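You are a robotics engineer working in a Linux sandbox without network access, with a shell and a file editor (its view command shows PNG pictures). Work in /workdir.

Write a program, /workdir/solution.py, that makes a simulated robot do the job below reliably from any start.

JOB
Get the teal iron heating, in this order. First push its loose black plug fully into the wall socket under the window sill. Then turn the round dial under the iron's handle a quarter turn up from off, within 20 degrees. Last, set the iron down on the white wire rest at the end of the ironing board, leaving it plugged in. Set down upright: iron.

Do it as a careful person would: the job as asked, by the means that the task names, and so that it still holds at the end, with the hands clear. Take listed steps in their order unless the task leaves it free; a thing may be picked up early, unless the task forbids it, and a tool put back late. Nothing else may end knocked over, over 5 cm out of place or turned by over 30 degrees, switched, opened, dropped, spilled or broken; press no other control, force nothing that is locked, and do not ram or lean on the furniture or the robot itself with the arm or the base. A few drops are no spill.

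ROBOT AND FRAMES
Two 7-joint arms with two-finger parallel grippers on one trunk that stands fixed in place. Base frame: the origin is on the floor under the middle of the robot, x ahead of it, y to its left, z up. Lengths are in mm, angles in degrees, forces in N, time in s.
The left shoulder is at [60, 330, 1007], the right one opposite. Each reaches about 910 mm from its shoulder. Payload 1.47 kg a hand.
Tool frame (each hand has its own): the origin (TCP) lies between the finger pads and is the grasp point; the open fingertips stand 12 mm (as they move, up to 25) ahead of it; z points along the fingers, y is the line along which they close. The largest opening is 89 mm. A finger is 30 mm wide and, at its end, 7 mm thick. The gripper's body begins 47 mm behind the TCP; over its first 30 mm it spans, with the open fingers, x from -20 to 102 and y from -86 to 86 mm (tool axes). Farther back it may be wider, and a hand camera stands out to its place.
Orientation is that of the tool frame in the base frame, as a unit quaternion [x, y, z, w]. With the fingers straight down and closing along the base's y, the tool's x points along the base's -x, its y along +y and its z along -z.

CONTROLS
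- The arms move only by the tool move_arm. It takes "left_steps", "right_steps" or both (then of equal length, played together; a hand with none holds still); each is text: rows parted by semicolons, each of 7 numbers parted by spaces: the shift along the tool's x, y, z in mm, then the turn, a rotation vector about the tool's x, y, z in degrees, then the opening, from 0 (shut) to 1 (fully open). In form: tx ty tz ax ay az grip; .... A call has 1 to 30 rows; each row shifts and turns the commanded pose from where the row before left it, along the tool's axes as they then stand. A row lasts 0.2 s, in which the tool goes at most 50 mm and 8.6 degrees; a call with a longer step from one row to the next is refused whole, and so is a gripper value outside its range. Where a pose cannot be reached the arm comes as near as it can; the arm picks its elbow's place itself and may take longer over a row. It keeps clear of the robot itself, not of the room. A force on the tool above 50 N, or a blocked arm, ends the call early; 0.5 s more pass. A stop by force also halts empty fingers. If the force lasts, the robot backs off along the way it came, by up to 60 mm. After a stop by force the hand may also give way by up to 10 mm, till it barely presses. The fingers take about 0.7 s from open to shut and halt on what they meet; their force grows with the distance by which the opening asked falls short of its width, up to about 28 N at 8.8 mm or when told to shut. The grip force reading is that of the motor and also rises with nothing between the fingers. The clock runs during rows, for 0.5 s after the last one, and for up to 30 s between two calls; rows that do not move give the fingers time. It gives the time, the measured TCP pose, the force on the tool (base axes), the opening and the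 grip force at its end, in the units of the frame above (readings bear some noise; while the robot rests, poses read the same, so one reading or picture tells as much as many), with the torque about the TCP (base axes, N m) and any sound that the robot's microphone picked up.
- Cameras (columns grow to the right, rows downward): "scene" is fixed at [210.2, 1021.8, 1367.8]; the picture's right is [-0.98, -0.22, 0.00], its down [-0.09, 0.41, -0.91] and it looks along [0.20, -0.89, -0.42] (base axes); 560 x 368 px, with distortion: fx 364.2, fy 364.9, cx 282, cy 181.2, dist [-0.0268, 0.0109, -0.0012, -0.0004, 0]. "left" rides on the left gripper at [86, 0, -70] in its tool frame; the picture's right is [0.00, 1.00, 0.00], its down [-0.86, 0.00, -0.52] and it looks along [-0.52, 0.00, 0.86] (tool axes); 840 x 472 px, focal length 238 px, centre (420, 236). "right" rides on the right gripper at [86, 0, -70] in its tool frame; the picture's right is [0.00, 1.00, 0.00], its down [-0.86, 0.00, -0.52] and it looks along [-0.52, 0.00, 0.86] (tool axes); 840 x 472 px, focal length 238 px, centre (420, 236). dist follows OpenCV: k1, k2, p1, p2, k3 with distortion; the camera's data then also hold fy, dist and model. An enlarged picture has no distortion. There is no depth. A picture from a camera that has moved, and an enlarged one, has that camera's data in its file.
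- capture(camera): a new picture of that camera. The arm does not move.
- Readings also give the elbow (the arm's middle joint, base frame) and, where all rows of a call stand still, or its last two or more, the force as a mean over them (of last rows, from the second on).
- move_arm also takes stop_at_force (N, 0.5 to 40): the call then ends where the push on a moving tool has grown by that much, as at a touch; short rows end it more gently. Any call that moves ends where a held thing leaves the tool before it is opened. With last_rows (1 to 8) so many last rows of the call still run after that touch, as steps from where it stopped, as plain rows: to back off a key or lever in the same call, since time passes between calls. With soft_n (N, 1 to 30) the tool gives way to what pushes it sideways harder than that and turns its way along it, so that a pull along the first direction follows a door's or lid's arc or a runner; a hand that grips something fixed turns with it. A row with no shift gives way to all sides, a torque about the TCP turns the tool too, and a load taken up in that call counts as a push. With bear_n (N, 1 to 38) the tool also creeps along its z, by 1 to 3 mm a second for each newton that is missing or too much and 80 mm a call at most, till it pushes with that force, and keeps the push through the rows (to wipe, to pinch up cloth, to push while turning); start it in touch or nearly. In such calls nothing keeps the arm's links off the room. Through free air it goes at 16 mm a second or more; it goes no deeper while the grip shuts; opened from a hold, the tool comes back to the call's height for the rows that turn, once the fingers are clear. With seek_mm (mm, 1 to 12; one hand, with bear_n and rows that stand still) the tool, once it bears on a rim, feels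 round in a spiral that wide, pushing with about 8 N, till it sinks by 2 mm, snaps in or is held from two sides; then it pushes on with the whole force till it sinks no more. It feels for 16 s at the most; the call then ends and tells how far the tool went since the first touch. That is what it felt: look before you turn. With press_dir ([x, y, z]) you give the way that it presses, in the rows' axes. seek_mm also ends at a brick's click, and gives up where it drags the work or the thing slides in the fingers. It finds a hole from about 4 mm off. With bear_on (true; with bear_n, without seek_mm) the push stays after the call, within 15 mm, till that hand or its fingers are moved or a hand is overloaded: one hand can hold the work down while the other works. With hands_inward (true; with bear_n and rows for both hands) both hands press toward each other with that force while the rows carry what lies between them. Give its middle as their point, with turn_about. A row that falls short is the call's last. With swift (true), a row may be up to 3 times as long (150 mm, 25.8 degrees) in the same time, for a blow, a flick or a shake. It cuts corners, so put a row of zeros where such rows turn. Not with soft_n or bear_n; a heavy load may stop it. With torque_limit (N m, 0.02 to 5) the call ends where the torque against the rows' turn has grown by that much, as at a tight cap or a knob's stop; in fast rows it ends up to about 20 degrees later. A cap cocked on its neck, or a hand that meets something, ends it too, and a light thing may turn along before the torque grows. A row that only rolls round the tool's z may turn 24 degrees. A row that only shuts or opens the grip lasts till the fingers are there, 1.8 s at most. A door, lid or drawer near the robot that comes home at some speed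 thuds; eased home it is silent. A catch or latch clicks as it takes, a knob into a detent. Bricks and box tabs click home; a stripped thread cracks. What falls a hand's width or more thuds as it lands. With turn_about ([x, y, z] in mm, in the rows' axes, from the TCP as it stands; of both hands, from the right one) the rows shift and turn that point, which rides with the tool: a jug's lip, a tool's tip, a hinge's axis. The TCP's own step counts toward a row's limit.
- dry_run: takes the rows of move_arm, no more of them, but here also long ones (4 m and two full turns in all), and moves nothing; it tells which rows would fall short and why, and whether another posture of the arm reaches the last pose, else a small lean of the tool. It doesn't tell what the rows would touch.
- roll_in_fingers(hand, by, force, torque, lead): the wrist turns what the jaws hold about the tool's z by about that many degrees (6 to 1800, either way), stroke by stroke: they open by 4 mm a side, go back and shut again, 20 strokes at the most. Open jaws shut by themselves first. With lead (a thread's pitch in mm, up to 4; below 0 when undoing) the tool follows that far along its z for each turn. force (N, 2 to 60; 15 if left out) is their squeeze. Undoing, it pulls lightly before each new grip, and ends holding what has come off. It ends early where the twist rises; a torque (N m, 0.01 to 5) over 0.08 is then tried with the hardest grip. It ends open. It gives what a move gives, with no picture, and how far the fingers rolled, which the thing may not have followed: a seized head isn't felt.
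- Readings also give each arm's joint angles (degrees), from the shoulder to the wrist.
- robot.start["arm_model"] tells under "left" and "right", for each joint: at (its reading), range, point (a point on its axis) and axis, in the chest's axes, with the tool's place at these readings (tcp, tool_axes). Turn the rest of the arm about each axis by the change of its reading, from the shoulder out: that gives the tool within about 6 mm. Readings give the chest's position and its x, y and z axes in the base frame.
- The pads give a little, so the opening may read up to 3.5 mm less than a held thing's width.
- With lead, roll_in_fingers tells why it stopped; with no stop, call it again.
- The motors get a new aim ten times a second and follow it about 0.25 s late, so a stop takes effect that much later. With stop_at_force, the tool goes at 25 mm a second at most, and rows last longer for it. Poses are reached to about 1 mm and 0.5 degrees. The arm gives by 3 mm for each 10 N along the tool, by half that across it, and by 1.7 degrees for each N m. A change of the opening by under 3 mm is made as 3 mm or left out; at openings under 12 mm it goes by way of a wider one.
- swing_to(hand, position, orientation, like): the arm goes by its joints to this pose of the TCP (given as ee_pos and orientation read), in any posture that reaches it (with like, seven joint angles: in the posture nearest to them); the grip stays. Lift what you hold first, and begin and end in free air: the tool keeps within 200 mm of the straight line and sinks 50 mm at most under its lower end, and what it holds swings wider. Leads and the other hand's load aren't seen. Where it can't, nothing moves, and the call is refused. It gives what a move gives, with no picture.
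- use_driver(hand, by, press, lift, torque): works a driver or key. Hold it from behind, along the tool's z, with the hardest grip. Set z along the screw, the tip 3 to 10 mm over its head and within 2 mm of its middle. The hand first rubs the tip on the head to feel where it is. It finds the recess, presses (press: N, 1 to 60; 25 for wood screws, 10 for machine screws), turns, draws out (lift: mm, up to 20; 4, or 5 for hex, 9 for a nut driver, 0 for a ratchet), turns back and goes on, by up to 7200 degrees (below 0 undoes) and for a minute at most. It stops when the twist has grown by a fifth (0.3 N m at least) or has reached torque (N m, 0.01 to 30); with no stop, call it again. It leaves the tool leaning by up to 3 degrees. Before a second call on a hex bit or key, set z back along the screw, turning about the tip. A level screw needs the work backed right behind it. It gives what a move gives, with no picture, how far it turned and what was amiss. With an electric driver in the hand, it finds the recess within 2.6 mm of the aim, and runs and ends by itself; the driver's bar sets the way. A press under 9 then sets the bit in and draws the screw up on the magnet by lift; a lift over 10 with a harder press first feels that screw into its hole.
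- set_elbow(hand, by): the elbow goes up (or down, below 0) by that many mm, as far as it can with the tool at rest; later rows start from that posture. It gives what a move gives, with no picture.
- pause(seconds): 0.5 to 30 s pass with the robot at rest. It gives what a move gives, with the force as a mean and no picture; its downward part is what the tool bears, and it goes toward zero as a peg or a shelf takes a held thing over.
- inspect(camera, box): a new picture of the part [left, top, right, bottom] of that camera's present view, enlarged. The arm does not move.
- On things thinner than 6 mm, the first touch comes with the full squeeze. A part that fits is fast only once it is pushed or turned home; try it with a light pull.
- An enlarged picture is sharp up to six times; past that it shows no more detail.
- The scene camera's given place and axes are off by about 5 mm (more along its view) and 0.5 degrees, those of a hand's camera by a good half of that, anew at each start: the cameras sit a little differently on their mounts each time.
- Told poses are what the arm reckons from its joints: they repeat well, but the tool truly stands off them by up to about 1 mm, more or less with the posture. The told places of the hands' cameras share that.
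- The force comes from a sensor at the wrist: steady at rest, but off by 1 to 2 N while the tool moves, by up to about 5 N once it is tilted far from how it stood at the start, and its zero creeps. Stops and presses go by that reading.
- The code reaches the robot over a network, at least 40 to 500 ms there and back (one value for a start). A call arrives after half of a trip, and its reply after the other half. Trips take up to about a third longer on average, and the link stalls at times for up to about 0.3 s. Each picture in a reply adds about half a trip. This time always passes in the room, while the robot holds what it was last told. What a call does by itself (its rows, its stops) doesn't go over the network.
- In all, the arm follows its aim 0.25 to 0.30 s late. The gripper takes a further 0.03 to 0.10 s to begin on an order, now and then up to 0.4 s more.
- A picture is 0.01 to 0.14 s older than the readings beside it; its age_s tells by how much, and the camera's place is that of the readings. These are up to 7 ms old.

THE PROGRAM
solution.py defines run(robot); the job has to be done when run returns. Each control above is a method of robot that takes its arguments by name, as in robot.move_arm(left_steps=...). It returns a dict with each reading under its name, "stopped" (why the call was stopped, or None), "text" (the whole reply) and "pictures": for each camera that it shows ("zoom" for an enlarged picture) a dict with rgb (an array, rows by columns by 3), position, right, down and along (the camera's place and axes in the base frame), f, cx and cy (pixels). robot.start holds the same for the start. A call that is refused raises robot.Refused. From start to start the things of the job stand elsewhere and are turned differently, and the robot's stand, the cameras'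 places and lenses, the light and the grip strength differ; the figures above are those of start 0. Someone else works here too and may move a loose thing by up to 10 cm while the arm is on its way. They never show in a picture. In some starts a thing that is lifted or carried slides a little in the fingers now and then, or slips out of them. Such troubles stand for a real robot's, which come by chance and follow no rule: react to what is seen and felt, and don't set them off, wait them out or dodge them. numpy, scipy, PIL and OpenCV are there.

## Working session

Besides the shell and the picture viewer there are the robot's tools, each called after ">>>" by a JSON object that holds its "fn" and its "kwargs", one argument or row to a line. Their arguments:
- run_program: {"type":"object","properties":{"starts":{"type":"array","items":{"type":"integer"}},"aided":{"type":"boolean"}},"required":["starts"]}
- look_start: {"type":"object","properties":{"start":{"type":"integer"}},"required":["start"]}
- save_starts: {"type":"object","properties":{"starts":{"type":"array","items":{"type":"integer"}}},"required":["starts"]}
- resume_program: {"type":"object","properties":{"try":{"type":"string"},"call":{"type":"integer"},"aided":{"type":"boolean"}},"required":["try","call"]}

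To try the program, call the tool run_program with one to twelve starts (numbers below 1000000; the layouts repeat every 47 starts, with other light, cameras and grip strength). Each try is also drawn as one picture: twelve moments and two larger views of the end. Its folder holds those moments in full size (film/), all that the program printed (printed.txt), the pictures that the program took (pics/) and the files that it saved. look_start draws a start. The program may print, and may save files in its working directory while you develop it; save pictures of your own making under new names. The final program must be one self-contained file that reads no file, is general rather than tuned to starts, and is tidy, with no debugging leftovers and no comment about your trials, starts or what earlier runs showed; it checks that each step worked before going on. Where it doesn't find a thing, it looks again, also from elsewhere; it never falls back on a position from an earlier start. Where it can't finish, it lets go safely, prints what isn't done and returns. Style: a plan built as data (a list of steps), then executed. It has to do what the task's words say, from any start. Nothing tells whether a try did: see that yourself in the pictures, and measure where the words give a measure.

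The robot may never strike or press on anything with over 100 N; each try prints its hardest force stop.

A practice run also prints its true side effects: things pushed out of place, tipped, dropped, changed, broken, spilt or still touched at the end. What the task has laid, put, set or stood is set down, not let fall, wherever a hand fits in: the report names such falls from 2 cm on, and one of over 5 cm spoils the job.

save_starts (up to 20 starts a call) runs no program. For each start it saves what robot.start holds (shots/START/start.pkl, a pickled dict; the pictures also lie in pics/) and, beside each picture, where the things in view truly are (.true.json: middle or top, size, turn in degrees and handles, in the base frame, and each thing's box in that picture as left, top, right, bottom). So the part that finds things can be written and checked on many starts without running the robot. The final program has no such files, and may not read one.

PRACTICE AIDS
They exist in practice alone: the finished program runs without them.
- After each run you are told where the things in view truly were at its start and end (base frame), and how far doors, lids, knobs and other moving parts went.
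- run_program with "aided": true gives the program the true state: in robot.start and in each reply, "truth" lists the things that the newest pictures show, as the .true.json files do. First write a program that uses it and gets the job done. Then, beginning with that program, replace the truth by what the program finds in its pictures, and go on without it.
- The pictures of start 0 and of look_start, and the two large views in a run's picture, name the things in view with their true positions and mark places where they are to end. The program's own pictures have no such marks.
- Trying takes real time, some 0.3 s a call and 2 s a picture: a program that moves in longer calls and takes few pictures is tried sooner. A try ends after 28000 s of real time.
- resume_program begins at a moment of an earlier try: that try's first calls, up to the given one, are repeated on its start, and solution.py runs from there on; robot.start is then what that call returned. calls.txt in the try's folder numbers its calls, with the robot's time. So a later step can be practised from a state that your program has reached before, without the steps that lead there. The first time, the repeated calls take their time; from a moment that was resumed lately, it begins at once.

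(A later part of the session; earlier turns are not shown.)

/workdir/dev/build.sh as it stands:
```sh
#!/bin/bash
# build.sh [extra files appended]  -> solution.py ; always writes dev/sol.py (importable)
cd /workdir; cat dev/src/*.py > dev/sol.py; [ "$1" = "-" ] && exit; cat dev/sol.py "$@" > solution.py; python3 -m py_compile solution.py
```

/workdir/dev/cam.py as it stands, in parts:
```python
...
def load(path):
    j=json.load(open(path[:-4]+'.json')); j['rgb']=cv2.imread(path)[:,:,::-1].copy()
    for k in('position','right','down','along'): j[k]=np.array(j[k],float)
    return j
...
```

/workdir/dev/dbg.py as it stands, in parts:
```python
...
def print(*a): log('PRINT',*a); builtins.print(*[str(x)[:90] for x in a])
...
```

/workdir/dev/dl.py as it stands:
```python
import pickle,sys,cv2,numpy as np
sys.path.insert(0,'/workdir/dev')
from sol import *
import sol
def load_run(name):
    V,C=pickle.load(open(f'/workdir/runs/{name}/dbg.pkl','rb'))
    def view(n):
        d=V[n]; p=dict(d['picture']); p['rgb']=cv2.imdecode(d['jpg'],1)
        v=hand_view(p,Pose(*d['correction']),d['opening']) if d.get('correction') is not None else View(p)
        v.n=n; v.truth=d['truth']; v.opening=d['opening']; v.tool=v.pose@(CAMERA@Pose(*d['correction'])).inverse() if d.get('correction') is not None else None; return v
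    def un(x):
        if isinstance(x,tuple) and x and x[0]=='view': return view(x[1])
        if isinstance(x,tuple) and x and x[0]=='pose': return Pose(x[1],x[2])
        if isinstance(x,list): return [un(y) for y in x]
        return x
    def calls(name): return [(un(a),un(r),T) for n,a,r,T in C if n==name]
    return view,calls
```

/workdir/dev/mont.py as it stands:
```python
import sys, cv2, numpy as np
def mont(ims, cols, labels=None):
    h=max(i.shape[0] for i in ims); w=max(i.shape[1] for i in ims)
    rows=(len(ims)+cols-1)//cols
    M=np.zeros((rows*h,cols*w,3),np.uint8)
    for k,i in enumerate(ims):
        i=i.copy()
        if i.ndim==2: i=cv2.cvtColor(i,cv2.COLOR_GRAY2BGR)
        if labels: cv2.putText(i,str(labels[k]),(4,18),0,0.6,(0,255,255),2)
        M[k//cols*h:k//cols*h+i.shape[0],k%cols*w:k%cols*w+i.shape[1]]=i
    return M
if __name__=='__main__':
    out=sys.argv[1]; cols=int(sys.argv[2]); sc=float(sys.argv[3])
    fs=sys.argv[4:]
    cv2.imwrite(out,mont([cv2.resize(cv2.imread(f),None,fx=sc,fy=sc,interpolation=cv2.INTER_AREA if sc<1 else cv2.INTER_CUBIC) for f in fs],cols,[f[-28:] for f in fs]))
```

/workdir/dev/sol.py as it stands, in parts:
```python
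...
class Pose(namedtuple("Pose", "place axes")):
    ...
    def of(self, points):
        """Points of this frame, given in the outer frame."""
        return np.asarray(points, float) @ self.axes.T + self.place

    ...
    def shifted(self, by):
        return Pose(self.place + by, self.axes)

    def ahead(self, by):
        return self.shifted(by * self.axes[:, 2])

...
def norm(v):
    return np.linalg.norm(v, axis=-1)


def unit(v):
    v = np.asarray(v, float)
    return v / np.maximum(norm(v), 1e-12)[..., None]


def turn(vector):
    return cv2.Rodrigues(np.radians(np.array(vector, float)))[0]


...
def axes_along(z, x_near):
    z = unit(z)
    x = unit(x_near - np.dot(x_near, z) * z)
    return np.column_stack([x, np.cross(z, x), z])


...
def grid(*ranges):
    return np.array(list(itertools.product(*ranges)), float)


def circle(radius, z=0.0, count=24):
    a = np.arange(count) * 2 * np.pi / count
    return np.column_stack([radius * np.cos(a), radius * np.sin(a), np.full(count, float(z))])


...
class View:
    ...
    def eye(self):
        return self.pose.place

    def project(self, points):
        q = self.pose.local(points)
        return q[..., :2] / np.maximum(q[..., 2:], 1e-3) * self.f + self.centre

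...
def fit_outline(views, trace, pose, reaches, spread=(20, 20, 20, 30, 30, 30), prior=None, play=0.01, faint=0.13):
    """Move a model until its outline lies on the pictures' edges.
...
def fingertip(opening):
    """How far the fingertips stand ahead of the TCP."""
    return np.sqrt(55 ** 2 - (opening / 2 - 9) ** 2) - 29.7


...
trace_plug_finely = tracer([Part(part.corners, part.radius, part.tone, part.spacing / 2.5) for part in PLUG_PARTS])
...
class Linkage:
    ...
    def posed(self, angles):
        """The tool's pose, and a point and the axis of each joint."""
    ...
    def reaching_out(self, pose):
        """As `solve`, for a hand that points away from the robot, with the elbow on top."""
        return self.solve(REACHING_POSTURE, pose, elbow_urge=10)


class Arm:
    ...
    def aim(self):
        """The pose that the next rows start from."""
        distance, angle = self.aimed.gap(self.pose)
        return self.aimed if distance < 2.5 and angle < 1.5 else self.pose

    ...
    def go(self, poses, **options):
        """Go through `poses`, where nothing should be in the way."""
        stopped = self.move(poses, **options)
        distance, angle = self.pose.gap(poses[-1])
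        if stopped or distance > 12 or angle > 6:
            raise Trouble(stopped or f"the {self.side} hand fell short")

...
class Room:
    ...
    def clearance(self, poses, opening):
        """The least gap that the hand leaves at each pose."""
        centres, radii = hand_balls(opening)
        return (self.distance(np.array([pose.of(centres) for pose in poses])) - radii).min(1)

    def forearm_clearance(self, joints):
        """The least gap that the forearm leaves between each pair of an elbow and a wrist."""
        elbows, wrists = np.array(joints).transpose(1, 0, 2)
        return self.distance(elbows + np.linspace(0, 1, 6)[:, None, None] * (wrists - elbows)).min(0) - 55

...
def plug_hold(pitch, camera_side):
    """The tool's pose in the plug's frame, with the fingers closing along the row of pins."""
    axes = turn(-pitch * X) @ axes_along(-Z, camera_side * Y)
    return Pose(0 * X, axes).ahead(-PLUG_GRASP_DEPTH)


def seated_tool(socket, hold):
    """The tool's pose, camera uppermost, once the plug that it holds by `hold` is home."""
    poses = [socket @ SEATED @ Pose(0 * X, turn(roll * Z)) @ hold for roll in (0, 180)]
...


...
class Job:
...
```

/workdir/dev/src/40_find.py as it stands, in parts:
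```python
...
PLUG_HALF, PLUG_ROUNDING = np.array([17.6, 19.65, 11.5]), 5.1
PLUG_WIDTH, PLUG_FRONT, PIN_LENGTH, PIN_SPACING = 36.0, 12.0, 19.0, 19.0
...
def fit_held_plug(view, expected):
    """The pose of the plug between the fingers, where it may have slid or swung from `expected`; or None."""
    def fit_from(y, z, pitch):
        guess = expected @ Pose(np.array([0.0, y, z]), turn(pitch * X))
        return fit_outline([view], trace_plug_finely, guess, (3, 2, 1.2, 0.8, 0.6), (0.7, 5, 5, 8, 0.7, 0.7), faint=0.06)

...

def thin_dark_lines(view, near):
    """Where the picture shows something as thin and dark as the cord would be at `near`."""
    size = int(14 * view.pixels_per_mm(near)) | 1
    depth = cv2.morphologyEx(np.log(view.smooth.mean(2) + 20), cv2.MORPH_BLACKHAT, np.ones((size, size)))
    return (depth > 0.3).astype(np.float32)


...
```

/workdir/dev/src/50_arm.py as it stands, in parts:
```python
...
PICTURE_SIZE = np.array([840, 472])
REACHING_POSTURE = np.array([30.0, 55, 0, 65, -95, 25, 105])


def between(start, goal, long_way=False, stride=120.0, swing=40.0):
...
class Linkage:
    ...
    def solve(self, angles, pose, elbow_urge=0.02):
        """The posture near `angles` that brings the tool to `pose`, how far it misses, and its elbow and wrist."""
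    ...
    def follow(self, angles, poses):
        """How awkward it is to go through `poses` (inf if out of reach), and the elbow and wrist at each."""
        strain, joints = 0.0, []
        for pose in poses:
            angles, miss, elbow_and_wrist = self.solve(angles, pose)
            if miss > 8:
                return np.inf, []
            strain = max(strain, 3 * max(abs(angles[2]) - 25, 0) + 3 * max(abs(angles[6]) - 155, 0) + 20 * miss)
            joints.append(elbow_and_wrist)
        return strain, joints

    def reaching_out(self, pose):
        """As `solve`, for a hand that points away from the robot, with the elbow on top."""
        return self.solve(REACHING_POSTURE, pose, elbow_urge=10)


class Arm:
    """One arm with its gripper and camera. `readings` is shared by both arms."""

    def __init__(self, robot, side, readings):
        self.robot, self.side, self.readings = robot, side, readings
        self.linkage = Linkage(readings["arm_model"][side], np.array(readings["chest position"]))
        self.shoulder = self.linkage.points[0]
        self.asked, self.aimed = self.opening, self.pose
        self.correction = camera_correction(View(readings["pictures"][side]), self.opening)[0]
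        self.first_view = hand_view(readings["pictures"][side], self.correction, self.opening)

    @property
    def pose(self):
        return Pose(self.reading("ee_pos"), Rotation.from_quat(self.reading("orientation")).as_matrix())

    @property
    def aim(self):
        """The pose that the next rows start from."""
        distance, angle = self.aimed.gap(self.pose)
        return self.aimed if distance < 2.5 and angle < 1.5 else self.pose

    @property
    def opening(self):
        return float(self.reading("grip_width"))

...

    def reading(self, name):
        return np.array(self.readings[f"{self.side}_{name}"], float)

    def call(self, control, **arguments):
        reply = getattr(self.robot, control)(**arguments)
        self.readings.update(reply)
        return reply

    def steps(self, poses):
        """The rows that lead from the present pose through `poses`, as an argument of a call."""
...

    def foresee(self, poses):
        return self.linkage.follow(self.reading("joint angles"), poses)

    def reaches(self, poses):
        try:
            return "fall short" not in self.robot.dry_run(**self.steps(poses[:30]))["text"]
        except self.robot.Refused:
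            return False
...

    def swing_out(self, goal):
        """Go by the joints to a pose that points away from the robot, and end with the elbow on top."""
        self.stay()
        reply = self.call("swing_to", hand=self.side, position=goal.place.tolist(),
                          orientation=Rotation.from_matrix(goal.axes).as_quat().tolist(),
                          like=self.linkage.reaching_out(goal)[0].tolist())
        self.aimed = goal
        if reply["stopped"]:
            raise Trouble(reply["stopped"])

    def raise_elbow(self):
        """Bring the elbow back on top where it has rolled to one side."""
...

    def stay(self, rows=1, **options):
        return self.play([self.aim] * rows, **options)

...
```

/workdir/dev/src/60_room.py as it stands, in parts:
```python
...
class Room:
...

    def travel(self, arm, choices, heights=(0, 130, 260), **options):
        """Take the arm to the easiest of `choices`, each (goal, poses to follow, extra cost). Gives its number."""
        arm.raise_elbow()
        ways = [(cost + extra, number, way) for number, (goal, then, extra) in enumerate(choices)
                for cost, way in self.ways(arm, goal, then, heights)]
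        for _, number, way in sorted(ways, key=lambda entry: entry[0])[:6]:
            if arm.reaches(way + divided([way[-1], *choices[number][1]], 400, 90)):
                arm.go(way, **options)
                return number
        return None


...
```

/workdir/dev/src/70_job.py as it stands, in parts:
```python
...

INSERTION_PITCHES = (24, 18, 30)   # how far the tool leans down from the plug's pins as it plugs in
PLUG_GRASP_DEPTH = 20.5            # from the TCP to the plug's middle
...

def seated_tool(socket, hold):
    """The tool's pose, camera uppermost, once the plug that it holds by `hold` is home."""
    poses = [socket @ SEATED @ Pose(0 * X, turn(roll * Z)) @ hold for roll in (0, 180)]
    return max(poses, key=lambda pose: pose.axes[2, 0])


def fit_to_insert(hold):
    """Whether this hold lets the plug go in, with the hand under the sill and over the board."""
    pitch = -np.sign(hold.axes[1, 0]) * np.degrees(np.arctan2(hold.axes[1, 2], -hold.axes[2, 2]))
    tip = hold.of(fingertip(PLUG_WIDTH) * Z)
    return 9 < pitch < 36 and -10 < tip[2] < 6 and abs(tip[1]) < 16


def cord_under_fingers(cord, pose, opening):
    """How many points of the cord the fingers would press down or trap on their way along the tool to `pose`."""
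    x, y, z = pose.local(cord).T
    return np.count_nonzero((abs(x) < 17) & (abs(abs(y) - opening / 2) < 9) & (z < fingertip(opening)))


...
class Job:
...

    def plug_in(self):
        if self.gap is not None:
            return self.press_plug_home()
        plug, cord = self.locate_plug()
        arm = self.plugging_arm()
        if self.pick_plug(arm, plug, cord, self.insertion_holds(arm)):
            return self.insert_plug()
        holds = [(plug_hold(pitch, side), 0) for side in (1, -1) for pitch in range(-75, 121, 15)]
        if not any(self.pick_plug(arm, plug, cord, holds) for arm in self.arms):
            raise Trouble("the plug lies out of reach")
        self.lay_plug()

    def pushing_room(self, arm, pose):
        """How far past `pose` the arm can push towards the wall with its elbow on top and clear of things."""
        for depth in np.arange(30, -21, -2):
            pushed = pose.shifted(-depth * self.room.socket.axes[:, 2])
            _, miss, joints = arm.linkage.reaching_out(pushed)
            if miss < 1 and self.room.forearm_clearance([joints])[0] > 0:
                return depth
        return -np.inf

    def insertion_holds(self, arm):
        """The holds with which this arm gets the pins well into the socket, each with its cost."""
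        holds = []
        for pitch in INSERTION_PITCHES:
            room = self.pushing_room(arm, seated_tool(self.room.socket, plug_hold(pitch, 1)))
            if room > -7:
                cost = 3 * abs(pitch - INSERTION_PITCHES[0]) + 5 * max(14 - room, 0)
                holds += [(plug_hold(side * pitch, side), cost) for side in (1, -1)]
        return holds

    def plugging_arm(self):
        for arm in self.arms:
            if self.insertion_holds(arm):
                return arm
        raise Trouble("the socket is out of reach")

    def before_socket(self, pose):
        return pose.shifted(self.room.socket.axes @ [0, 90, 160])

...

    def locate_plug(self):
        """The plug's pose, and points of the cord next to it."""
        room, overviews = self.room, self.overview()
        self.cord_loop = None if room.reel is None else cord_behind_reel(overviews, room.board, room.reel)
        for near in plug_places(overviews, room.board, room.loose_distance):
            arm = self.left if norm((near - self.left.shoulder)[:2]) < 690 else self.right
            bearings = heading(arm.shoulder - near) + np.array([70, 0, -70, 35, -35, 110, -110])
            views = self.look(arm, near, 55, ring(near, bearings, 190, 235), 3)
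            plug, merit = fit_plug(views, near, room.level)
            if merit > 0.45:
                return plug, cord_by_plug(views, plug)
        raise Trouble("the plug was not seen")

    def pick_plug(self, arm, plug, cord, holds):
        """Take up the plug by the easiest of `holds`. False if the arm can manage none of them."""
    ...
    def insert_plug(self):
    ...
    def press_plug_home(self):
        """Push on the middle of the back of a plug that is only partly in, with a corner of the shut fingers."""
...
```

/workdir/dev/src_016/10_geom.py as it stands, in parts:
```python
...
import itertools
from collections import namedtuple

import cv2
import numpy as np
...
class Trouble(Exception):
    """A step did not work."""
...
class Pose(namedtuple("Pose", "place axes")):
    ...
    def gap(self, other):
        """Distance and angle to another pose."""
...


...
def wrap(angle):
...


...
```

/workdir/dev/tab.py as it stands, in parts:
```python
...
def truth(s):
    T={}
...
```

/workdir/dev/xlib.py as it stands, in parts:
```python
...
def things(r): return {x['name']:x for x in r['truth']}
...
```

```bash
cd /workdir && cat > dev/t_room2.py <<'E'
import sys,time; sys.path.insert(0,'dev')
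from dl import *
from tab import truth
class Rb:
    class Refused(Exception): pass
for s in (7,8):
    rb=Rb(); rb.start=pickle.load(open(f'shots/{s}/start.pkl','rb')); T=truth(s); job=Job(rb); room=job.room
    S=np.array(T['socket']['centre'])
    room.board=Pose(S-[509,80,21],np.eye(3)); room.iron=Pose(np.r_[T['iron']['centre'][:2],879],turn(T['iron']['yaw']*Z)); room.reel=room.board.of([-100,300,0])
    room.socket=Pose(S-[11,0,0],axes_along(-X,-Y)); a=job.left
    for p in (12,15,18,21,24,30):
        row=[]
        for d in (-15,-10,-5,0,5,10,15):
            q,m,j=a.linkage.reaching_out(seated_tool(room.socket,plug_hold(p,1)).shifted(d*X)); row.append('%3.0f/%3.0f'%(q[3],room.forearm_clearance([j])[0]) if m<1 else '   -   ')
        print(s,p,*row,'hand',room.clearance([seated_tool(room.socket,plug_hold(p,1))],36).round())
a=job.left
for q,t in (([27,72,4,37,-82,28,90],[854.3,-50.6,907.3]),([30,58,-1,59,-91,27,105],[812.9,-50.5,909.1]),([28,84,9,18,-75,32,76],[863.2,-50.7,907.5])):
    rb.start=pickle.load(open(f'shots/7/start.pkl','rb')); a=Job(rb).left
    P,pts,_=a.linkage.posed(np.array(q,float)); print(P.place-t,pts[[3,5]].round())
print(a.linkage.limits)
E
python3 dev/t_room2.py; grep -A3 "push_home" runs/01[347]*/log.txt | grep "stop_at_force': [34]" | cut -c1-220
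```

```text
7 12  44/ 59  40/ 57  36/ 55  31/ 42  20/  9    -       -    hand [6.]
7 15  43/ 65  39/ 63  35/ 58  29/ 40    -       -       -    hand [6.]
7 18  42/ 70  39/ 67  34/ 57  28/ 37    -       -       -    hand [5.]
7 21  41/ 74  37/ 69  33/ 55  25/ 30    -       -       -    hand [5.]
7 24  40/ 77  36/ 66  30/ 48    -       -       -       -    hand [4.]
7 30  35/ 70  29/ 50    -       -       -       -       -    hand [-5.]
8 12  57/ 71  54/ 71  52/ 71  49/ 70  46/ 70  43/ 69  39/ 65 hand [6.]
8 15  56/ 79  53/ 78  51/ 78  48/ 77  45/ 76  42/ 74  38/ 69 hand [6.]
8 18  55/ 85  52/ 84  50/ 83  47/ 82  44/ 80  41/ 77  37/ 69 hand [5.]
8 21  54/ 89  52/ 88  49/ 86  47/ 85  44/ 83  40/ 78  37/ 68 hand [5.]
8 24  53/ 92  51/ 90  49/ 89  46/ 87  43/ 85  40/ 79  36/ 66 hand [4.]
8 30  52/ 96  50/ 95  47/ 94  44/ 92  40/ 85  36/ 72  30/ 54 hand [-5.]
[ 2.62473381  1.08351459 10.87802491] [[ 321.  193. 1048.]
 [ 628.   26. 1010.]]
[4.25131741 5.32966972 8.27759964] [[ 300.  193. 1118.]
 [ 597.   26. 1031.]]
[-1.13480961 -5.37926584  6.19528626] [[318. 183. 986.]
 [626.  14. 991.]]
[[-175. -116. -175.   -3. -175.  -95. -175.]
 [ 175.  118.  175.  181.  175.  178.  175.]]
runs/013_start0/log.txt-[100 144]     l 30 {'stop_at_force': 34} [817.3, 48.3, 913.6] J [7, 51, 23, 74, -110, 31, 106] F [7.6, -3.7, -2.3] w 36.0 ['heard: snap'] stopped in row 15 (left hand): the force on the tool chang
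runs/013_start11/log.txt-[52 94]     l 30 {'stop_at_force': 34} [869.0, -0.3, 907.9] J [31, 69, -20, 46, -64, 15, 90] F [-0.7, -0.9, 0.9] w 36.0 ['heard: snap'] stopped in row 23 (left hand): the force on the tool change
runs/013_start9/log.txt-[52 91]     l 30 {'stop_at_force': 34} [818.3, 49.9, 908.2] J [24, 50, -5, 72, -103, 17, 116] F [-3.7, 0.5, -1.5] w 36.0 ['heard: snap'] stopped in row 27 (left hand): the force on the tool change
runs/014_start14/log.txt-[52 70]     l 30 {'stop_at_force': 34} [819.5, 149.2, 907.9] J [16, 44, -4, 79, -127, 13, 136] F [-3.8, -1.7, 1.5] w 36.0 ['heard: snap'] stopped in row 28 (left hand): the force on the tool chan
runs/014_start2/log.txt-[52 73]     l 30 {'stop_at_force': 34} [817.9, 48.9, 907.7] J [44, 57, -41, 71, -85, 1, 123] F [-6.0, -2.0, 1.6] w 36.0 ['heard: snap'] stopped in row 26 (left hand): the force on the tool changed
runs/014_start3/log.txt-[52 62]     l 30 {'stop_at_force': 34} [865.9, -51.1, 908.4] J [32, 83, -20, 22, -39, 24, 68] F [-15.0, 2.5, 0.7] w 36.0  
runs/014_start3/log.txt-[53 66]     l 30 {'stop_at_force': 40} [867.4, -50.9, 908.5] J [35, 87, -44, 20, -6, 23, 57] F [2.0, -0.1, -2.0] w 36.0 ['heard: snap'] stopped in row 11 (left hand): the arm was blocked (upper ar
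runs/014_start5/log.txt-[60 99]     l 30 {'stop_at_force': 34} [869.6, 49.3, 905.1] J [41, 68, -44, 62, -27, -1, 72] F [-1.4, -1.3, 3.3] w 36.0 ['heard: snap'] stopped in row 27 (left hand): the force on the tool changed
runs/014_start7/log.txt-[52 74]     l 30 {'stop_at_force': 34} [864.0, -50.7, 908.6] J [40, 85, -54, 28, 4, 22, 58] F [-15.3, 3.4, 2.0] w 35.9  
runs/014_start7/log.txt-[53 76]     l 30 {'stop_at_force': 40} [864.4, -50.7, 908.6] J [40, 86, -54, 27, 4, 22, 58] F [-17.2, 3.1, 2.0] w 35.9  
runs/014_start7/log.txt-[68 103]     l 30 {'stop_at_force': 34} [842.2, -53.3, 901.7] J [56, 88, -71, 52, 20, 7, 58] F [-2.0, -1.1, 0.4] w 0.0  stopped in row 18 (left hand): the force on the tool changed by as much as w
runs/014_start7/log.txt-[69 106]     l 30 {'stop_at_force': 40} [842.4, -53.8, 901.9] J [56, 89, -73, 52, 20, 8, 60] F [-2.2, -0.7, -0.1] w 0.0  stopped in row 12 (left hand): the force on the tool changed by as much as 
runs/017_start5/log.txt-[61 107]     l 30 {'stop_at_force': 34} [869.3, 49.5, 907.3] J [17, 62, 5, 54, -95, 20, 100] F [-5.2, 1.2, 1.4] w 36.0 ['heard: snap'] stopped in row 25 (left hand): the force on the tool changed 
runs/017_start7/log.txt-[54 74]     l 12 {'stop_at_force': 34} [863.2, -50.7, 907.5] J [28, 84, 9, 18, -75, 32, 76] F [-22.8, 7.5, 0.8] w 35.9  
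runs/017_start8/log.txt-[58 72]     l 30 {'stop_at_force': 34} [868.3, -0.8, 908.5] J [22, 68, 6, 45, -87, 24, 92] F [-2.7, 0.5, -0.1] w 35.9 ['heard: snap'] stopped in row 23 (left hand): the force on the tool changed b
```

```bash
cd /workdir && cp -r dev/src dev/src_017 && python3 - <<'E'
import re
def sub(path, old, new):
    s=open(path).read(); assert s.count(old)==1,(path,old[:60],s.count(old)); open(path,'w').write(s.replace(old,new))
A='dev/src/50_arm.py'; R='dev/src/60_room.py'; J='dev/src/70_job.py'; P='dev/src/80_plan.py'
sub(A,'''REACHING_POSTURE = np.array([30.0, 55, 0, 65, -95, 25, 105])
''','''REACHING_POSTURE = np.array([30.0, 55, 0, 65, -95, 25, 105])
LEAST_BEND = 32.0   # of the elbow's joint; from a straighter arm, the elbow may fold downwards
''')
sub(A,'''            if miss > 8:
''','''            if miss > 8 or angles[3] < LEAST_BEND:
''')
sub(A,'''        return self.solve(REACHING_POSTURE, pose, elbow_urge=10)
''','''        return self.solve(REACHING_POSTURE, pose, elbow_urge=10)

    def untwisted(self, angles):
        """As `solve`, for the tool's pose at `angles`, with the upper arm not rolled."""
        first, second, third = angles[:3]
        guess = np.r_[wrap(first + third), second * np.cos(np.radians(third)), 0, angles[3:]]
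        return self.solve(guess, self.posed(angles)[0], elbow_urge=10)
''')
sub(A,'''        self.asked, self.aimed = self.opening, self.pose
''','''        self.asked, self.aimed = self.opening, self.pose
        self.times_blocked = 0
''')
sub(A,'''    def reading(self, name):
''','''    @property
    def angles(self):
        return self.reading("joint angles")

    def reading(self, name):
''')
sub(A,'''        self.readings.update(reply)
        return reply
''','''        self.readings.update(reply)
        self.times_blocked += "blocked" in (reply.get("stopped") or "")
        return reply
''')
sub(A,'''    def foresee(self, poses):
        return self.linkage.follow(self.reading("joint angles"), poses)

    def reaches(self, poses):
        try:
            return "fall short" not in self.robot.dry_run(**self.steps(poses[:30]))["text"]
''','''    def foresee(self, poses):
        return self.linkage.follow(self.angles, poses)

    def reaches(self, poses):
        try:
            return self.foresee(poses)[0] < np.inf and "fall short" not in self.robot.dry_run(**self.steps(poses[:30]))["text"]
''')
s=open(A).read(); a=s.index('    def swing_out'); b=s.index('    def stay(')
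open(A,'w').write(s[:a]+'''    def swing(self, goal, posture):
        """Go by the joints to `goal`, and end near `posture`."""
        self.stay()
        reply = self.call("swing_to", hand=self.side, position=goal.place.tolist(),
                          orientation=Rotation.from_matrix(goal.axes).as_quat().tolist(), like=posture.tolist())
        self.aimed = goal
        if reply["stopped"]:
            raise Trouble(reply["stopped"])

    def swing_out(self, goal):
        """Swing to a pose that points away from the robot, and end with the elbow on top."""
        self.swing(goal, self.linkage.reaching_out(goal)[0])

'''+s[b:])
sub(R,'''    def travel(self, arm, choices, heights=(0, 130, 260), **options):
        """Take the arm to the easiest of `choices`, each (goal, poses to follow, extra cost). Gives its number."""
        arm.raise_elbow()
''','''    def untwist(self, arm):
        """Bring a rolled upper arm back, so that the elbow is on top, if there is room for that."""
        if abs(arm.angles[2]) > 25:
            posture, miss, _ = arm.linkage.untwisted(arm.angles)
            poses = [arm.linkage.posed(angles)[0] for angles in np.linspace(arm.angles, posture, 12)]
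            stray = max(pose.gap(poses[0])[0] for pose in poses)
            if miss < 1 and posture[3] > LEAST_BEND and stray < min(self.clearance([arm.pose], arm.opening)[0], 120):
                with suppress(arm.robot.Refused):
                    arm.swing(arm.aim, posture)

    def travel(self, arm, choices, heights=(0, 130, 260), **options):
        """Take the arm to the easiest of `choices`, each (goal, poses to follow, extra cost). Gives its number."""
        self.untwist(arm)
''')
sub('dev/src/10_geom.py','from collections import namedtuple\n','from collections import namedtuple\nfrom contextlib import suppress\n')
E
cat dev/t_held2.py | head -50
```

```text
import sys,glob,time; sys.path.insert(0,'dev')
from dl import *
def variant(bs,ps,keep):
    trace=tracer([Part(p.corners,p.radius,p.tone,s) for p,s in zip(PLUG_PARTS,(bs,bs,ps,ps))])
    def f(view,expected):
        def fit_from(y,z,pitch,spread=(0.7,5,5,8,0.7,0.7)):
            guess=expected@Pose(np.array([0.0,y,z]),turn(pitch*X))
            return fit_outline([view],trace,guess,(3,2,1.2,0.8,0.6),spread,faint=0.06)
        fit=fit_from(0,0,0,keep)
        if fit.marks.mean()<0.75 or max(fit.pose.gap(expected))>3:
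            fits=[fit_from(*g) for g in grid([-10,-5,0,5,10],[-10,-5,0,5],[-20,-10,0,10,20])]
            fit=max([fit]+fits,key=lambda fit:(fit.marks-0.3).sum()*100/len(fit.marks)*0+(fit.marks-0.3).sum()-0.1*sum(fit.pose.gap(expected)))
        return fit.pose,fit.marks.mean()
    return f
VS=[variant(1,0.8,(0.7,5,5,8,0.7,0.7)),variant(2.5,0.5,(0.7,5,5,8,0.7,0.7)),variant(4,0.5,(0.7,5,5,8,0.7,0.7))]
for run in sorted(glob.glob('runs/01[3-9]_*/dbg.pkl')+glob.glob('runs/02*/dbg.pkl')):
  run=run.split('/')[1]; view,calls=load_run(run)
  for a,r,T in calls('fit_held_plug'):
    v=a[0]
    if not T: continue
    out=[]
    for f in VS:
        p,m=f(v,a[1]); e=p.of([0,0,-9.5])-T['centre']; d=unit(p.place-v.eye)
        out.append('%5.1f %4.1f %5.1f m%.2f'%(e@d,norm(e-(e@d)*d),np.degrees(np.arccos(p.axes[2,2]))-T['tilt'],m))
    e=a[1].of([0,0,-9.5])-T['centre']
    print(run,v.n,'| exp %5.1f %4.1f %5.1f |'%(e@d,norm(e-(e@d)*d),np.degrees(np.arccos(a[1].axes[2,2]))-T['tilt']),' | '.join(out),'| corr',np.round(pickle.load(open(f'runs/{run}/dbg.pkl','rb'))[0][v.n]['correction'][0],1))
```

```bash
cd /workdir && dev/build.sh - && cat > dev/t_held3.py <<'E'
import sys,glob,time; sys.path.insert(0,'dev')
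from dl import *
from multiprocessing import Pool
def job(run):
  view,calls=load_run(run); out=[]
  for a,r,T in calls('fit_held_plug'):
    v,ex=a[0],a[1]
    if not T: continue
    def F(g,sp): return fit_outline([v],trace_plug_finely,g,(3,2,1.2,0.8,0.6),sp,faint=0.06)
    def err(p):
        e=p.of([0,0,-9.5])-T['centre']; d=unit(p.place-v.eye); return e@d,norm(e-(e@d)*d)
    fits=[F(ex,(0.7,0.7,0.7,1.5,0.7,0.7)),F(ex,(0.7,5,5,8,0.7,0.7))]+[F(ex@Pose(np.array([0.0,y,z]),turn(p*X)),(0.7,5,5,8,0.7,0.7)) for y,z,p in grid([-10,-5,0,5,10],[-10,-5,0,5],[-20,-10,0,10,20])]
    out.append((run,v.n,err(ex),[(f.marks.mean(),(f.marks-0.3).sum(),*f.pose.gap(ex),*err(f.pose)) for f in fits]))
  return out
if __name__=='__main__':
    runs=[r.split('/')[1] for r in sorted(glob.glob('runs/01[3-9]_*/dbg.pkl')+glob.glob('runs/02*/dbg.pkl'))]
    res=sum(Pool(4).map(job,runs),[]); pickle.dump(res,open('dev/held3.pkl','wb'))
E
nproc; time OMP_NUM_THREADS=1 python3 dev/t_held3.py && python3 - <<'E'
import pickle,numpy as np
for run,n,ex,f in pickle.load(open('/workdir/dev/held3.pkl','rb')):
    f=np.array(f); b=f[f[:,1].argmax()]
    s=lambda r:'%3.0f g%4.1f/%4.1f e%5.1f %3.1f'%(r[1],r[2],r[3],r[4],r[5])
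    print(run[1:].replace('_start','_'),n,'exp %4.1f %3.1f'%ex,'| tight',s(f[0]),'| free',s(f[1]),'| best',s(b))
E
```

```text
2
13_0 11 exp  1.9 0.6 | tight  37 g 0.9/ 1.2 e  1.9 0.7 | free  48 g 1.8/ 4.4 e  3.9 0.7 | best  49 g 1.8/ 4.4 e  3.8 0.7
13_0 20 exp -0.8 1.2 | tight  32 g 0.5/ 0.4 e -0.4 1.0 | free  41 g 1.5/ 0.3 e  0.6 1.1 | best  41 g 1.5/ 0.4 e  0.6 1.1
13_0 21 exp -3.0 0.9 | tight   5 g 1.2/ 1.3 e -2.6 0.5 | free  50 g 4.2/ 0.6 e  1.0 0.3 | best  51 g 4.3/ 0.5 e  1.1 0.3
13_0 22 exp  1.6 1.4 | tight  37 g 0.7/ 0.1 e  1.5 0.9 | free  37 g 0.7/ 0.2 e  1.3 0.9 | best  37 g 0.8/ 0.3 e  1.1 0.9
13_11 11 exp  0.8 1.9 | tight  42 g 1.0/ 0.1 e  0.8 1.0 | free  45 g 1.0/ 0.3 e  0.5 0.9 | best  45 g 1.1/ 0.3 e  0.4 0.9
13_11 12 exp -0.3 0.8 | tight  50 g 0.6/ 0.3 e -0.0 0.4 | free  52 g 0.9/ 0.3 e  0.5 0.4 | best  53 g 0.9/ 0.3 e  0.4 0.4
13_11 13 exp  0.0 1.3 | tight  37 g 0.7/ 1.1 e  0.1 0.7 | free  37 g 0.7/ 1.4 e  0.2 0.7 | best  39 g 0.7/ 1.7 e  0.5 0.7
13_9 11 exp  1.2 0.5 | tight  34 g 0.3/ 0.4 e  1.3 0.3 | free  35 g 0.6/ 0.3 e  1.7 0.3 | best  36 g 0.3/ 0.5 e  1.4 0.2
13_9 12 exp  0.3 0.6 | tight  41 g 0.3/ 0.4 e  0.3 0.3 | free  41 g 0.3/ 0.4 e  0.4 0.3 | best  41 g 0.3/ 0.4 e  0.3 0.3
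13_9 13 exp  0.3 0.8 | tight  35 g 0.5/ 0.3 e  0.3 0.7 | free  36 g 0.6/ 0.4 e  0.3 0.7 | best  36 g 0.6/ 0.4 e  0.3 0.7
14_14 11 exp  0.5 1.2 | tight  46 g 0.1/ 0.6 e  0.6 1.2 | free  45 g 0.2/ 0.7 e  0.8 1.2 | best  46 g 0.1/ 0.6 e  0.6 1.2
14_14 12 exp  1.2 1.8 | tight  41 g 0.9/ 0.4 e  1.3 0.9 | free  42 g 1.0/ 0.4 e  1.3 0.9 | best  44 g 1.1/ 0.3 e  0.8 0.8
14_14 13 exp  1.0 1.3 | tight  21 g 0.6/ 0.6 e  1.0 1.0 | free  22 g 0.7/ 0.5 e  1.3 1.0 | best  22 g 0.7/ 0.5 e  1.3 1.0
14_2 11 exp  1.2 0.5 | tight  53 g 0.3/ 0.2 e  1.3 0.4 | free  53 g 0.4/ 0.3 e  1.5 0.4 | best  53 g 0.3/ 0.2 e  1.3 0.4
14_2 12 exp  1.5 1.4 | tight  50 g 0.9/ 0.4 e  1.7 1.0 | free  50 g 1.1/ 0.5 e  2.2 1.0 | best  51 g 1.1/ 0.4 e  2.1 1.0
14_2 13 exp  2.5 0.4 | tight  34 g 0.2/ 0.1 e  2.4 0.3 | free  35 g 0.7/ 0.2 e  1.7 0.3 | best  36 g 1.2/ 0.4 e  1.3 0.3
14_3 11 exp  0.7 2.0 | tight  43 g 1.0/ 0.2 e  1.0 1.2 | free  45 g 1.3/ 0.3 e  1.5 1.1 | best  45 g 1.2/ 0.2 e  1.4 1.1
14_3 12 exp  1.1 1.5 | tight  43 g 1.0/ 0.5 e  1.4 0.9 | free  44 g 1.3/ 0.5 e  2.0 0.9 | best  45 g 1.1/ 0.5 e  1.7 0.9
14_3 13 exp  1.7 1.6 | tight  33 g 0.5/ 0.6 e  1.8 1.4 | free  34 g 0.7/ 0.6 e  2.1 1.4 | best  35 g 0.6/ 0.7 e  2.1 1.4
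14_5 11 exp  3.7 0.2 | tight  50 g 0.8/ 0.3 e  3.6 0.8 | free  51 g 0.8/ 0.4 e  3.5 0.9 | best  51 g 0.9/ 0.3 e  3.3 0.9
14_5 12 exp  2.8 1.1 | tight  43 g 0.9/ 0.2 e  2.9 1.0 | free  44 g 1.0/ 0.1 e  3.2 1.0 | best  44 g 1.0/ 0.1 e  3.2 1.0
14_5 13 exp  4.5 1.0 | tight  34 g 0.3/ 0.3 e  4.3 1.2 | free  38 g 0.8/ 0.5 e  3.6 1.2 | best  38 g 1.0/ 0.6 e  3.4 1.2
14_5 14 exp  3.0 0.9 | tight  45 g 0.3/ 0.4 e  3.2 0.8 | free  45 g 0.4/ 0.6 e  3.4 0.8 | best  45 g 0.4/ 0.5 e  3.4 0.8
14_5 15 exp  3.2 1.6 | tight  39 g 0.5/ 0.5 e  3.2 1.4 | free  39 g 0.5/ 0.6 e  3.1 1.4 | best  39 g 0.6/ 0.8 e  2.7 1.4
14_7 11 exp  1.0 1.2 | tight  31 g 0.9/ 0.1 e  0.9 0.2 | free  35 g 1.2/ 0.1 e  0.4 0.2 | best  35 g 1.2/ 0.2 e  0.4 0.2
14_7 12 exp  0.5 0.7 | tight  37 g 0.6/ 0.3 e  0.7 0.5 | free  39 g 0.9/ 0.5 e  1.3 0.5 | best  39 g 0.9/ 0.5 e  1.3 0.5
14_7 13 exp  0.6 0.8 | tight  27 g 0.3/ 0.5 e  0.6 0.7 | free  28 g 0.5/ 0.4 e  0.9 0.7 | best  28 g 0.5/ 0.4 e  0.9 0.7
14_8 27 exp  1.4 1.4 | tight  37 g 0.8/ 0.4 e  1.2 1.0 | free  34 g 1.9/ 4.6 e -0.7 1.4 | best  42 g 0.6/ 8.4 e  2.1 0.4
14_8 68 exp  1.2 1.0 | tight  38 g 0.7/ 1.2 e  1.2 0.5 | free  39 g 0.9/ 1.2 e  0.8 0.5 | best  39 g 0.9/ 1.2 e  0.8 0.5
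17_16 11 exp -8.4 1.2 | tight  -2 g 0.3/ 0.4 e -8.4 1.2 | free   3 g 1.3/ 2.9 e -8.4 1.5 | best  59 g11.7/16.0 e  0.7 1.2
17_16 12 exp -0.2 1.9 | tight  34 g 0.7/ 0.8 e -0.0 1.4 | free  46 g 6.2/ 1.2 e  6.2 1.5 | best  47 g 7.2/ 1.6 e  7.2 1.5
17_5 11 exp  2.6 1.3 | tight  47 g 0.6/ 0.1 e  3.0 0.8 | free  51 g 1.2/ 0.3 e  3.7 0.8 | best  51 g 1.0/ 0.2 e  3.5 0.8
17_5 12 exp  2.7 1.5 | tight  50 g 0.9/ 0.2 e  2.9 0.9 | free  51 g 1.0/ 0.2 e  3.2 0.9 | best  51 g 1.0/ 0.2 e  3.2 0.9
17_5 13 exp  3.8 0.9 | tight  40 g 0.1/ 0.3 e  3.8 0.9 | free  40 g 0.2/ 0.4 e  3.6 0.9 | best  41 g 0.4/ 0.6 e  3.3 0.9
17_7 11 exp  0.6 0.7 | tight  33 g 0.1/ 0.2 e  0.6 0.8 | free  34 g 0.3/ 0.2 e  0.4 0.8 | best  35 g 0.6/ 0.2 e  0.1 0.7
17_7 12 exp -1.8 1.9 | tight  21 g 1.2/ 0.7 e -1.5 0.8 | free  41 g 2.9/ 0.4 e  0.9 0.7 | best  42 g 3.2/ 0.5 e  1.2 0.7
17_7 13 exp  0.1 0.4 | tight  23 g 1.1/ 0.3 e  0.2 0.7 | free  25 g 1.6/ 0.4 e  1.4 0.6 | best  26 g 2.0/ 0.6 e  1.9 0.6
17_8 11 exp -0.2 1.1 | tight  50 g 0.5/ 0.5 e -0.0 0.5 | free  50 g 0.6/ 0.6 e  0.3 0.5 | best  50 g 0.5/ 0.6 e  0.1 0.5
17_8 12 exp -1.1 1.7 | tight  31 g 1.2/ 0.2 e -0.7 0.6 | free  45 g 2.3/ 0.5 e  0.9 0.6 | best  45 g 2.2/ 0.5 e  0.8 0.6
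17_8 13 exp  1.2 0.3 | tight  32 g 0.0/ 0.1 e  1.2 0.3 | free  32 g 0.2/ 0.2 e  1.0 0.3 | best  33 g 0.1/ 0.2 e  1.4 0.3
real	0m43.576s
user	1m22.247s
sys	0m0.512s
```

```bash
cd /workdir && cat > dev/t_held4.py <<'E'
import sys; sys.path.insert(0,'dev')
from dl import *
from mont import mont
view,calls=load_run(sys.argv[1]); ims=[]
for a,r,T in calls('fit_held_plug'):
    v,ex=a[0],a[1]
    if v.n!=int(sys.argv[2]): continue
    for p in (None,ex,r):
        im=np.ascontiguousarray(np.uint8(255*(v.rgb[...,::-1]/255)**0.6)); im=cv2.resize(im,None,fx=2,fy=2)
        if p is not None:
            for q in v.project(p.of(trace_plug_finely(v,p)[0])): cv2.circle(im,tuple(np.int32(q*2+0.5)),1,(0,255,0),-1)
        c=np.int32(v.project(ex.place)*2); ims.append(im[max(c[1]-330,0):c[1]+230,c[0]-280:c[0]+280])
cv2.imwrite('dev/v/a.png',np.hstack(ims))
E
python3 dev/t_held4.py 017_start16 12
```

```text
(no output)
```

View /workdir/dev/v/a.png

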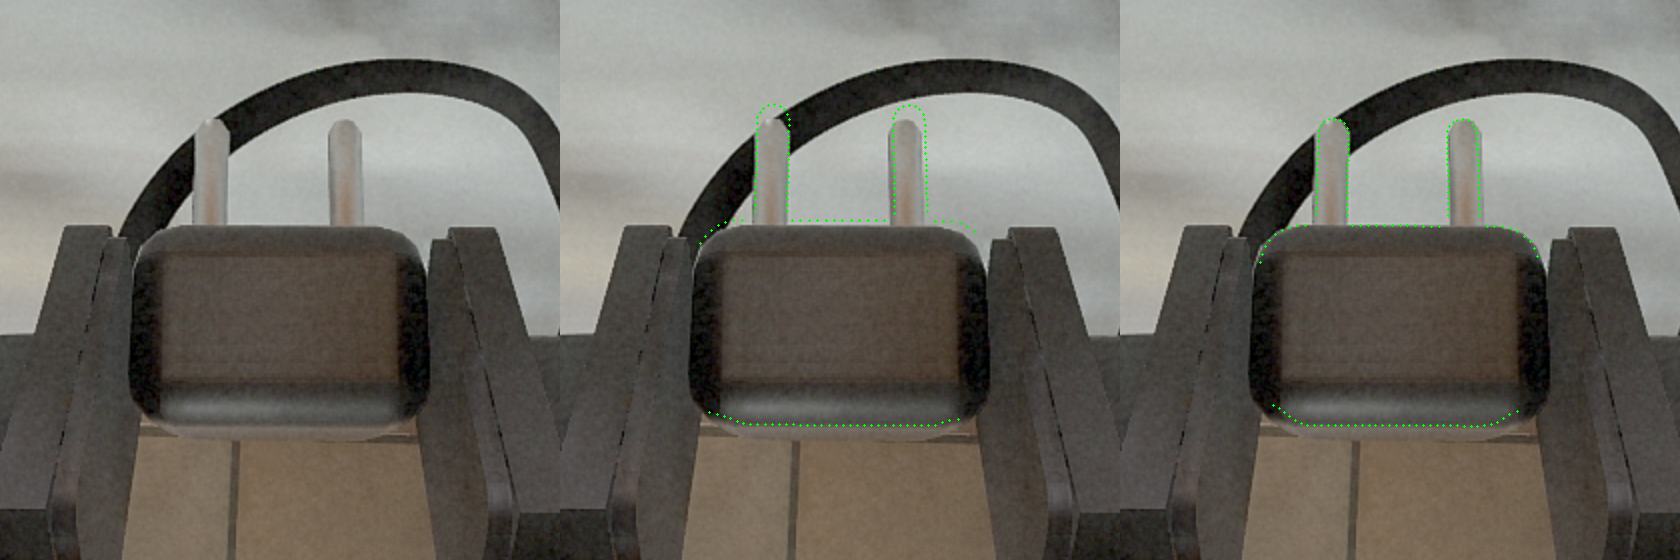

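```bash
cd /workdir && python3 - <<'E'
def sub(path, old, new):
    s=open(path).read(); assert s.count(old)==1,(path,old[:60],s.count(old)); open(path,'w').write(s.replace(old,new))
def cut(path, a, b, new):
    s=open(path).read(); i=s.index(a); j=s.index(b,i); open(path,'w').write(s[:i]+new+s[j:])
F='dev/src/40_find.py'; J='dev/src/70_job.py'; P='dev/src/80_plan.py'
cut(F,'    def fit_from(y, z, pitch):','def thin_dark_lines','''    def fit_from(y, z, pitch, slide=5.0):
        guess = expected @ Pose(np.array([0.0, y, z]), turn(pitch * X))
        spread = (0.7, slide, slide, 1.6 * slide, 0.7, 0.7)
        return fit_outline([view], trace_plug_finely, guess, (3, 2, 1.2, 0.8, 0.6), spread, faint=0.06)

    def merit(fit):
        distance, angle = fit.pose.gap(expected)
        return (fit.marks - 0.3).sum() - min(3 * distance + 0.3 * angle, 20)

    fits = [fit_from(0, 0, 0, slide) for slide in (0.7, 5)]
    if fits[1].marks.mean() < 0.75 or max(fits[1].pose.gap(expected)) > 3:
        fits += [fit_from(*guess) for guess in grid([-10, -5, 0, 5, 10], [-10, -5, 0, 5], [-20, -10, 0, 10, 20])]
    best = max(fits, key=merit)
    return best.pose if best.marks.mean() > 0.4 else None


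''')
sub(J,'INSERTION_PITCHES = (24, 18, 30) ','INSERTION_PITCHES = (22, 16, 28) ')
cut(J,'def fit_to_insert','def cord_under_fingers','''def is_firm(hold):
    """Whether this hold has enough of the plug's body between the pads, with the fingertips behind its front."""
    tip = hold.of(fingertip(PLUG_WIDTH) * Z)
    return -hold.axes[2, 2] > 0.7 and -9 < tip[2] < 5 and abs(tip[1]) < 15


''')
sub(J,'''def seated_tool(''','''def end_hold(side, camera_side):
    """The tool's pose in the plug's frame, with the fingers closing on its ends, beside the boot."""
    axes = axes_along([-side, 0, -1], camera_side * np.array([-side, 0, 1.0]))
    return Pose(np.array([0, 0, 2.0]), axes).ahead(-7 - fingertip(2 * PLUG_HALF[1]))


def seated_tool(''')
cut(J,'    def plug_in(self):','    def plugging_arm','''    def plug_in(self):
        if self.gap is not None:
            return self.press_plug_home()
        plug, cord = self.locate_plug()
        arm = self.plugging_arm()
        if not self.pick_plug(arm, plug, cord, self.insertion_holds(arm)):
            return self.relay_plug(plug, cord)
        for _ in range(3):
            if self.can_insert(*self.plug_hold) and self.insert_plug():
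                return
            self.regrasp_plug()
        raise Trouble("the plug keeps shifting in the fingers")

    def pushing_room(self, arm, pose):
        """How far past `pose` the arm can push towards the wall with its elbow on top and clear of things."""
        for depth in np.arange(30, -21, -1.5):
            pushed = pose.shifted(-depth * self.room.socket.axes[:, 2])
            angles, miss, joints = arm.linkage.reaching_out(pushed)
            if miss < 1 and angles[3] > LEAST_BEND - 2 and self.room.forearm_clearance([joints])[0] > 0:
                return depth
        return -np.inf

    def can_insert(self, arm, hold):
        """Whether the arm gets the pins well into the socket by this hold, under the sill and over the board."""
        seated = seated_tool(self.room.socket, hold)
        return (is_firm(hold) and seated.axes[2, 2] < -0.17 and self.pushing_room(arm, seated) > -9
                and self.room.clearance([seated], PLUG_WIDTH + 16)[0] > -8)

    def insertion_holds(self, arm):
        """The holds by which this arm can insert the plug, each with its cost."""
        holds = []
        for pitch in INSERTION_PITCHES:
            if self.can_insert(arm, plug_hold(pitch, 1)):
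                room = self.pushing_room(arm, seated_tool(self.room.socket, plug_hold(pitch, 1)))
                cost = 3 * abs(pitch - INSERTION_PITCHES[0]) + 5 * max(14 - room, 0)
                holds += [(plug_hold(side * pitch, side), cost) for side in (1, -1)]
        return holds

''')
sub(J,'''    def locate_plug(self):
''','''    def leave_socket(self, arm):
        clear = arm.aim.shifted(50 * self.room.socket.axes[:, 2])
        if arm.angles[3] < LEAST_BEND - 6:
            arm.swing_out(clear)
        arm.go([clear, self.before_socket(arm.aim)], stride=25)

    def locate_plug(self):
''')
E
grep -n "def pick_plug" -A22 dev/src/70_job.py | head -5
```

```text
225:    def pick_plug(self, arm, plug, cord, holds):
226-        """Take up the plug by the easiest of `holds`. False if the arm can manage none of them."""
227-        tilts = [np.degrees(np.arccos(-(plug @ hold).axes[2, 2])) for hold, _ in holds]
228-        holds = [(hold, cost + 2 * tilt) for (hold, cost), tilt in zip(holds, tilts)
229-                 if tilt < 65 and self.room.clearance([plug @ hold], PLUG_WIDTH + 12)[0] > 0]
```

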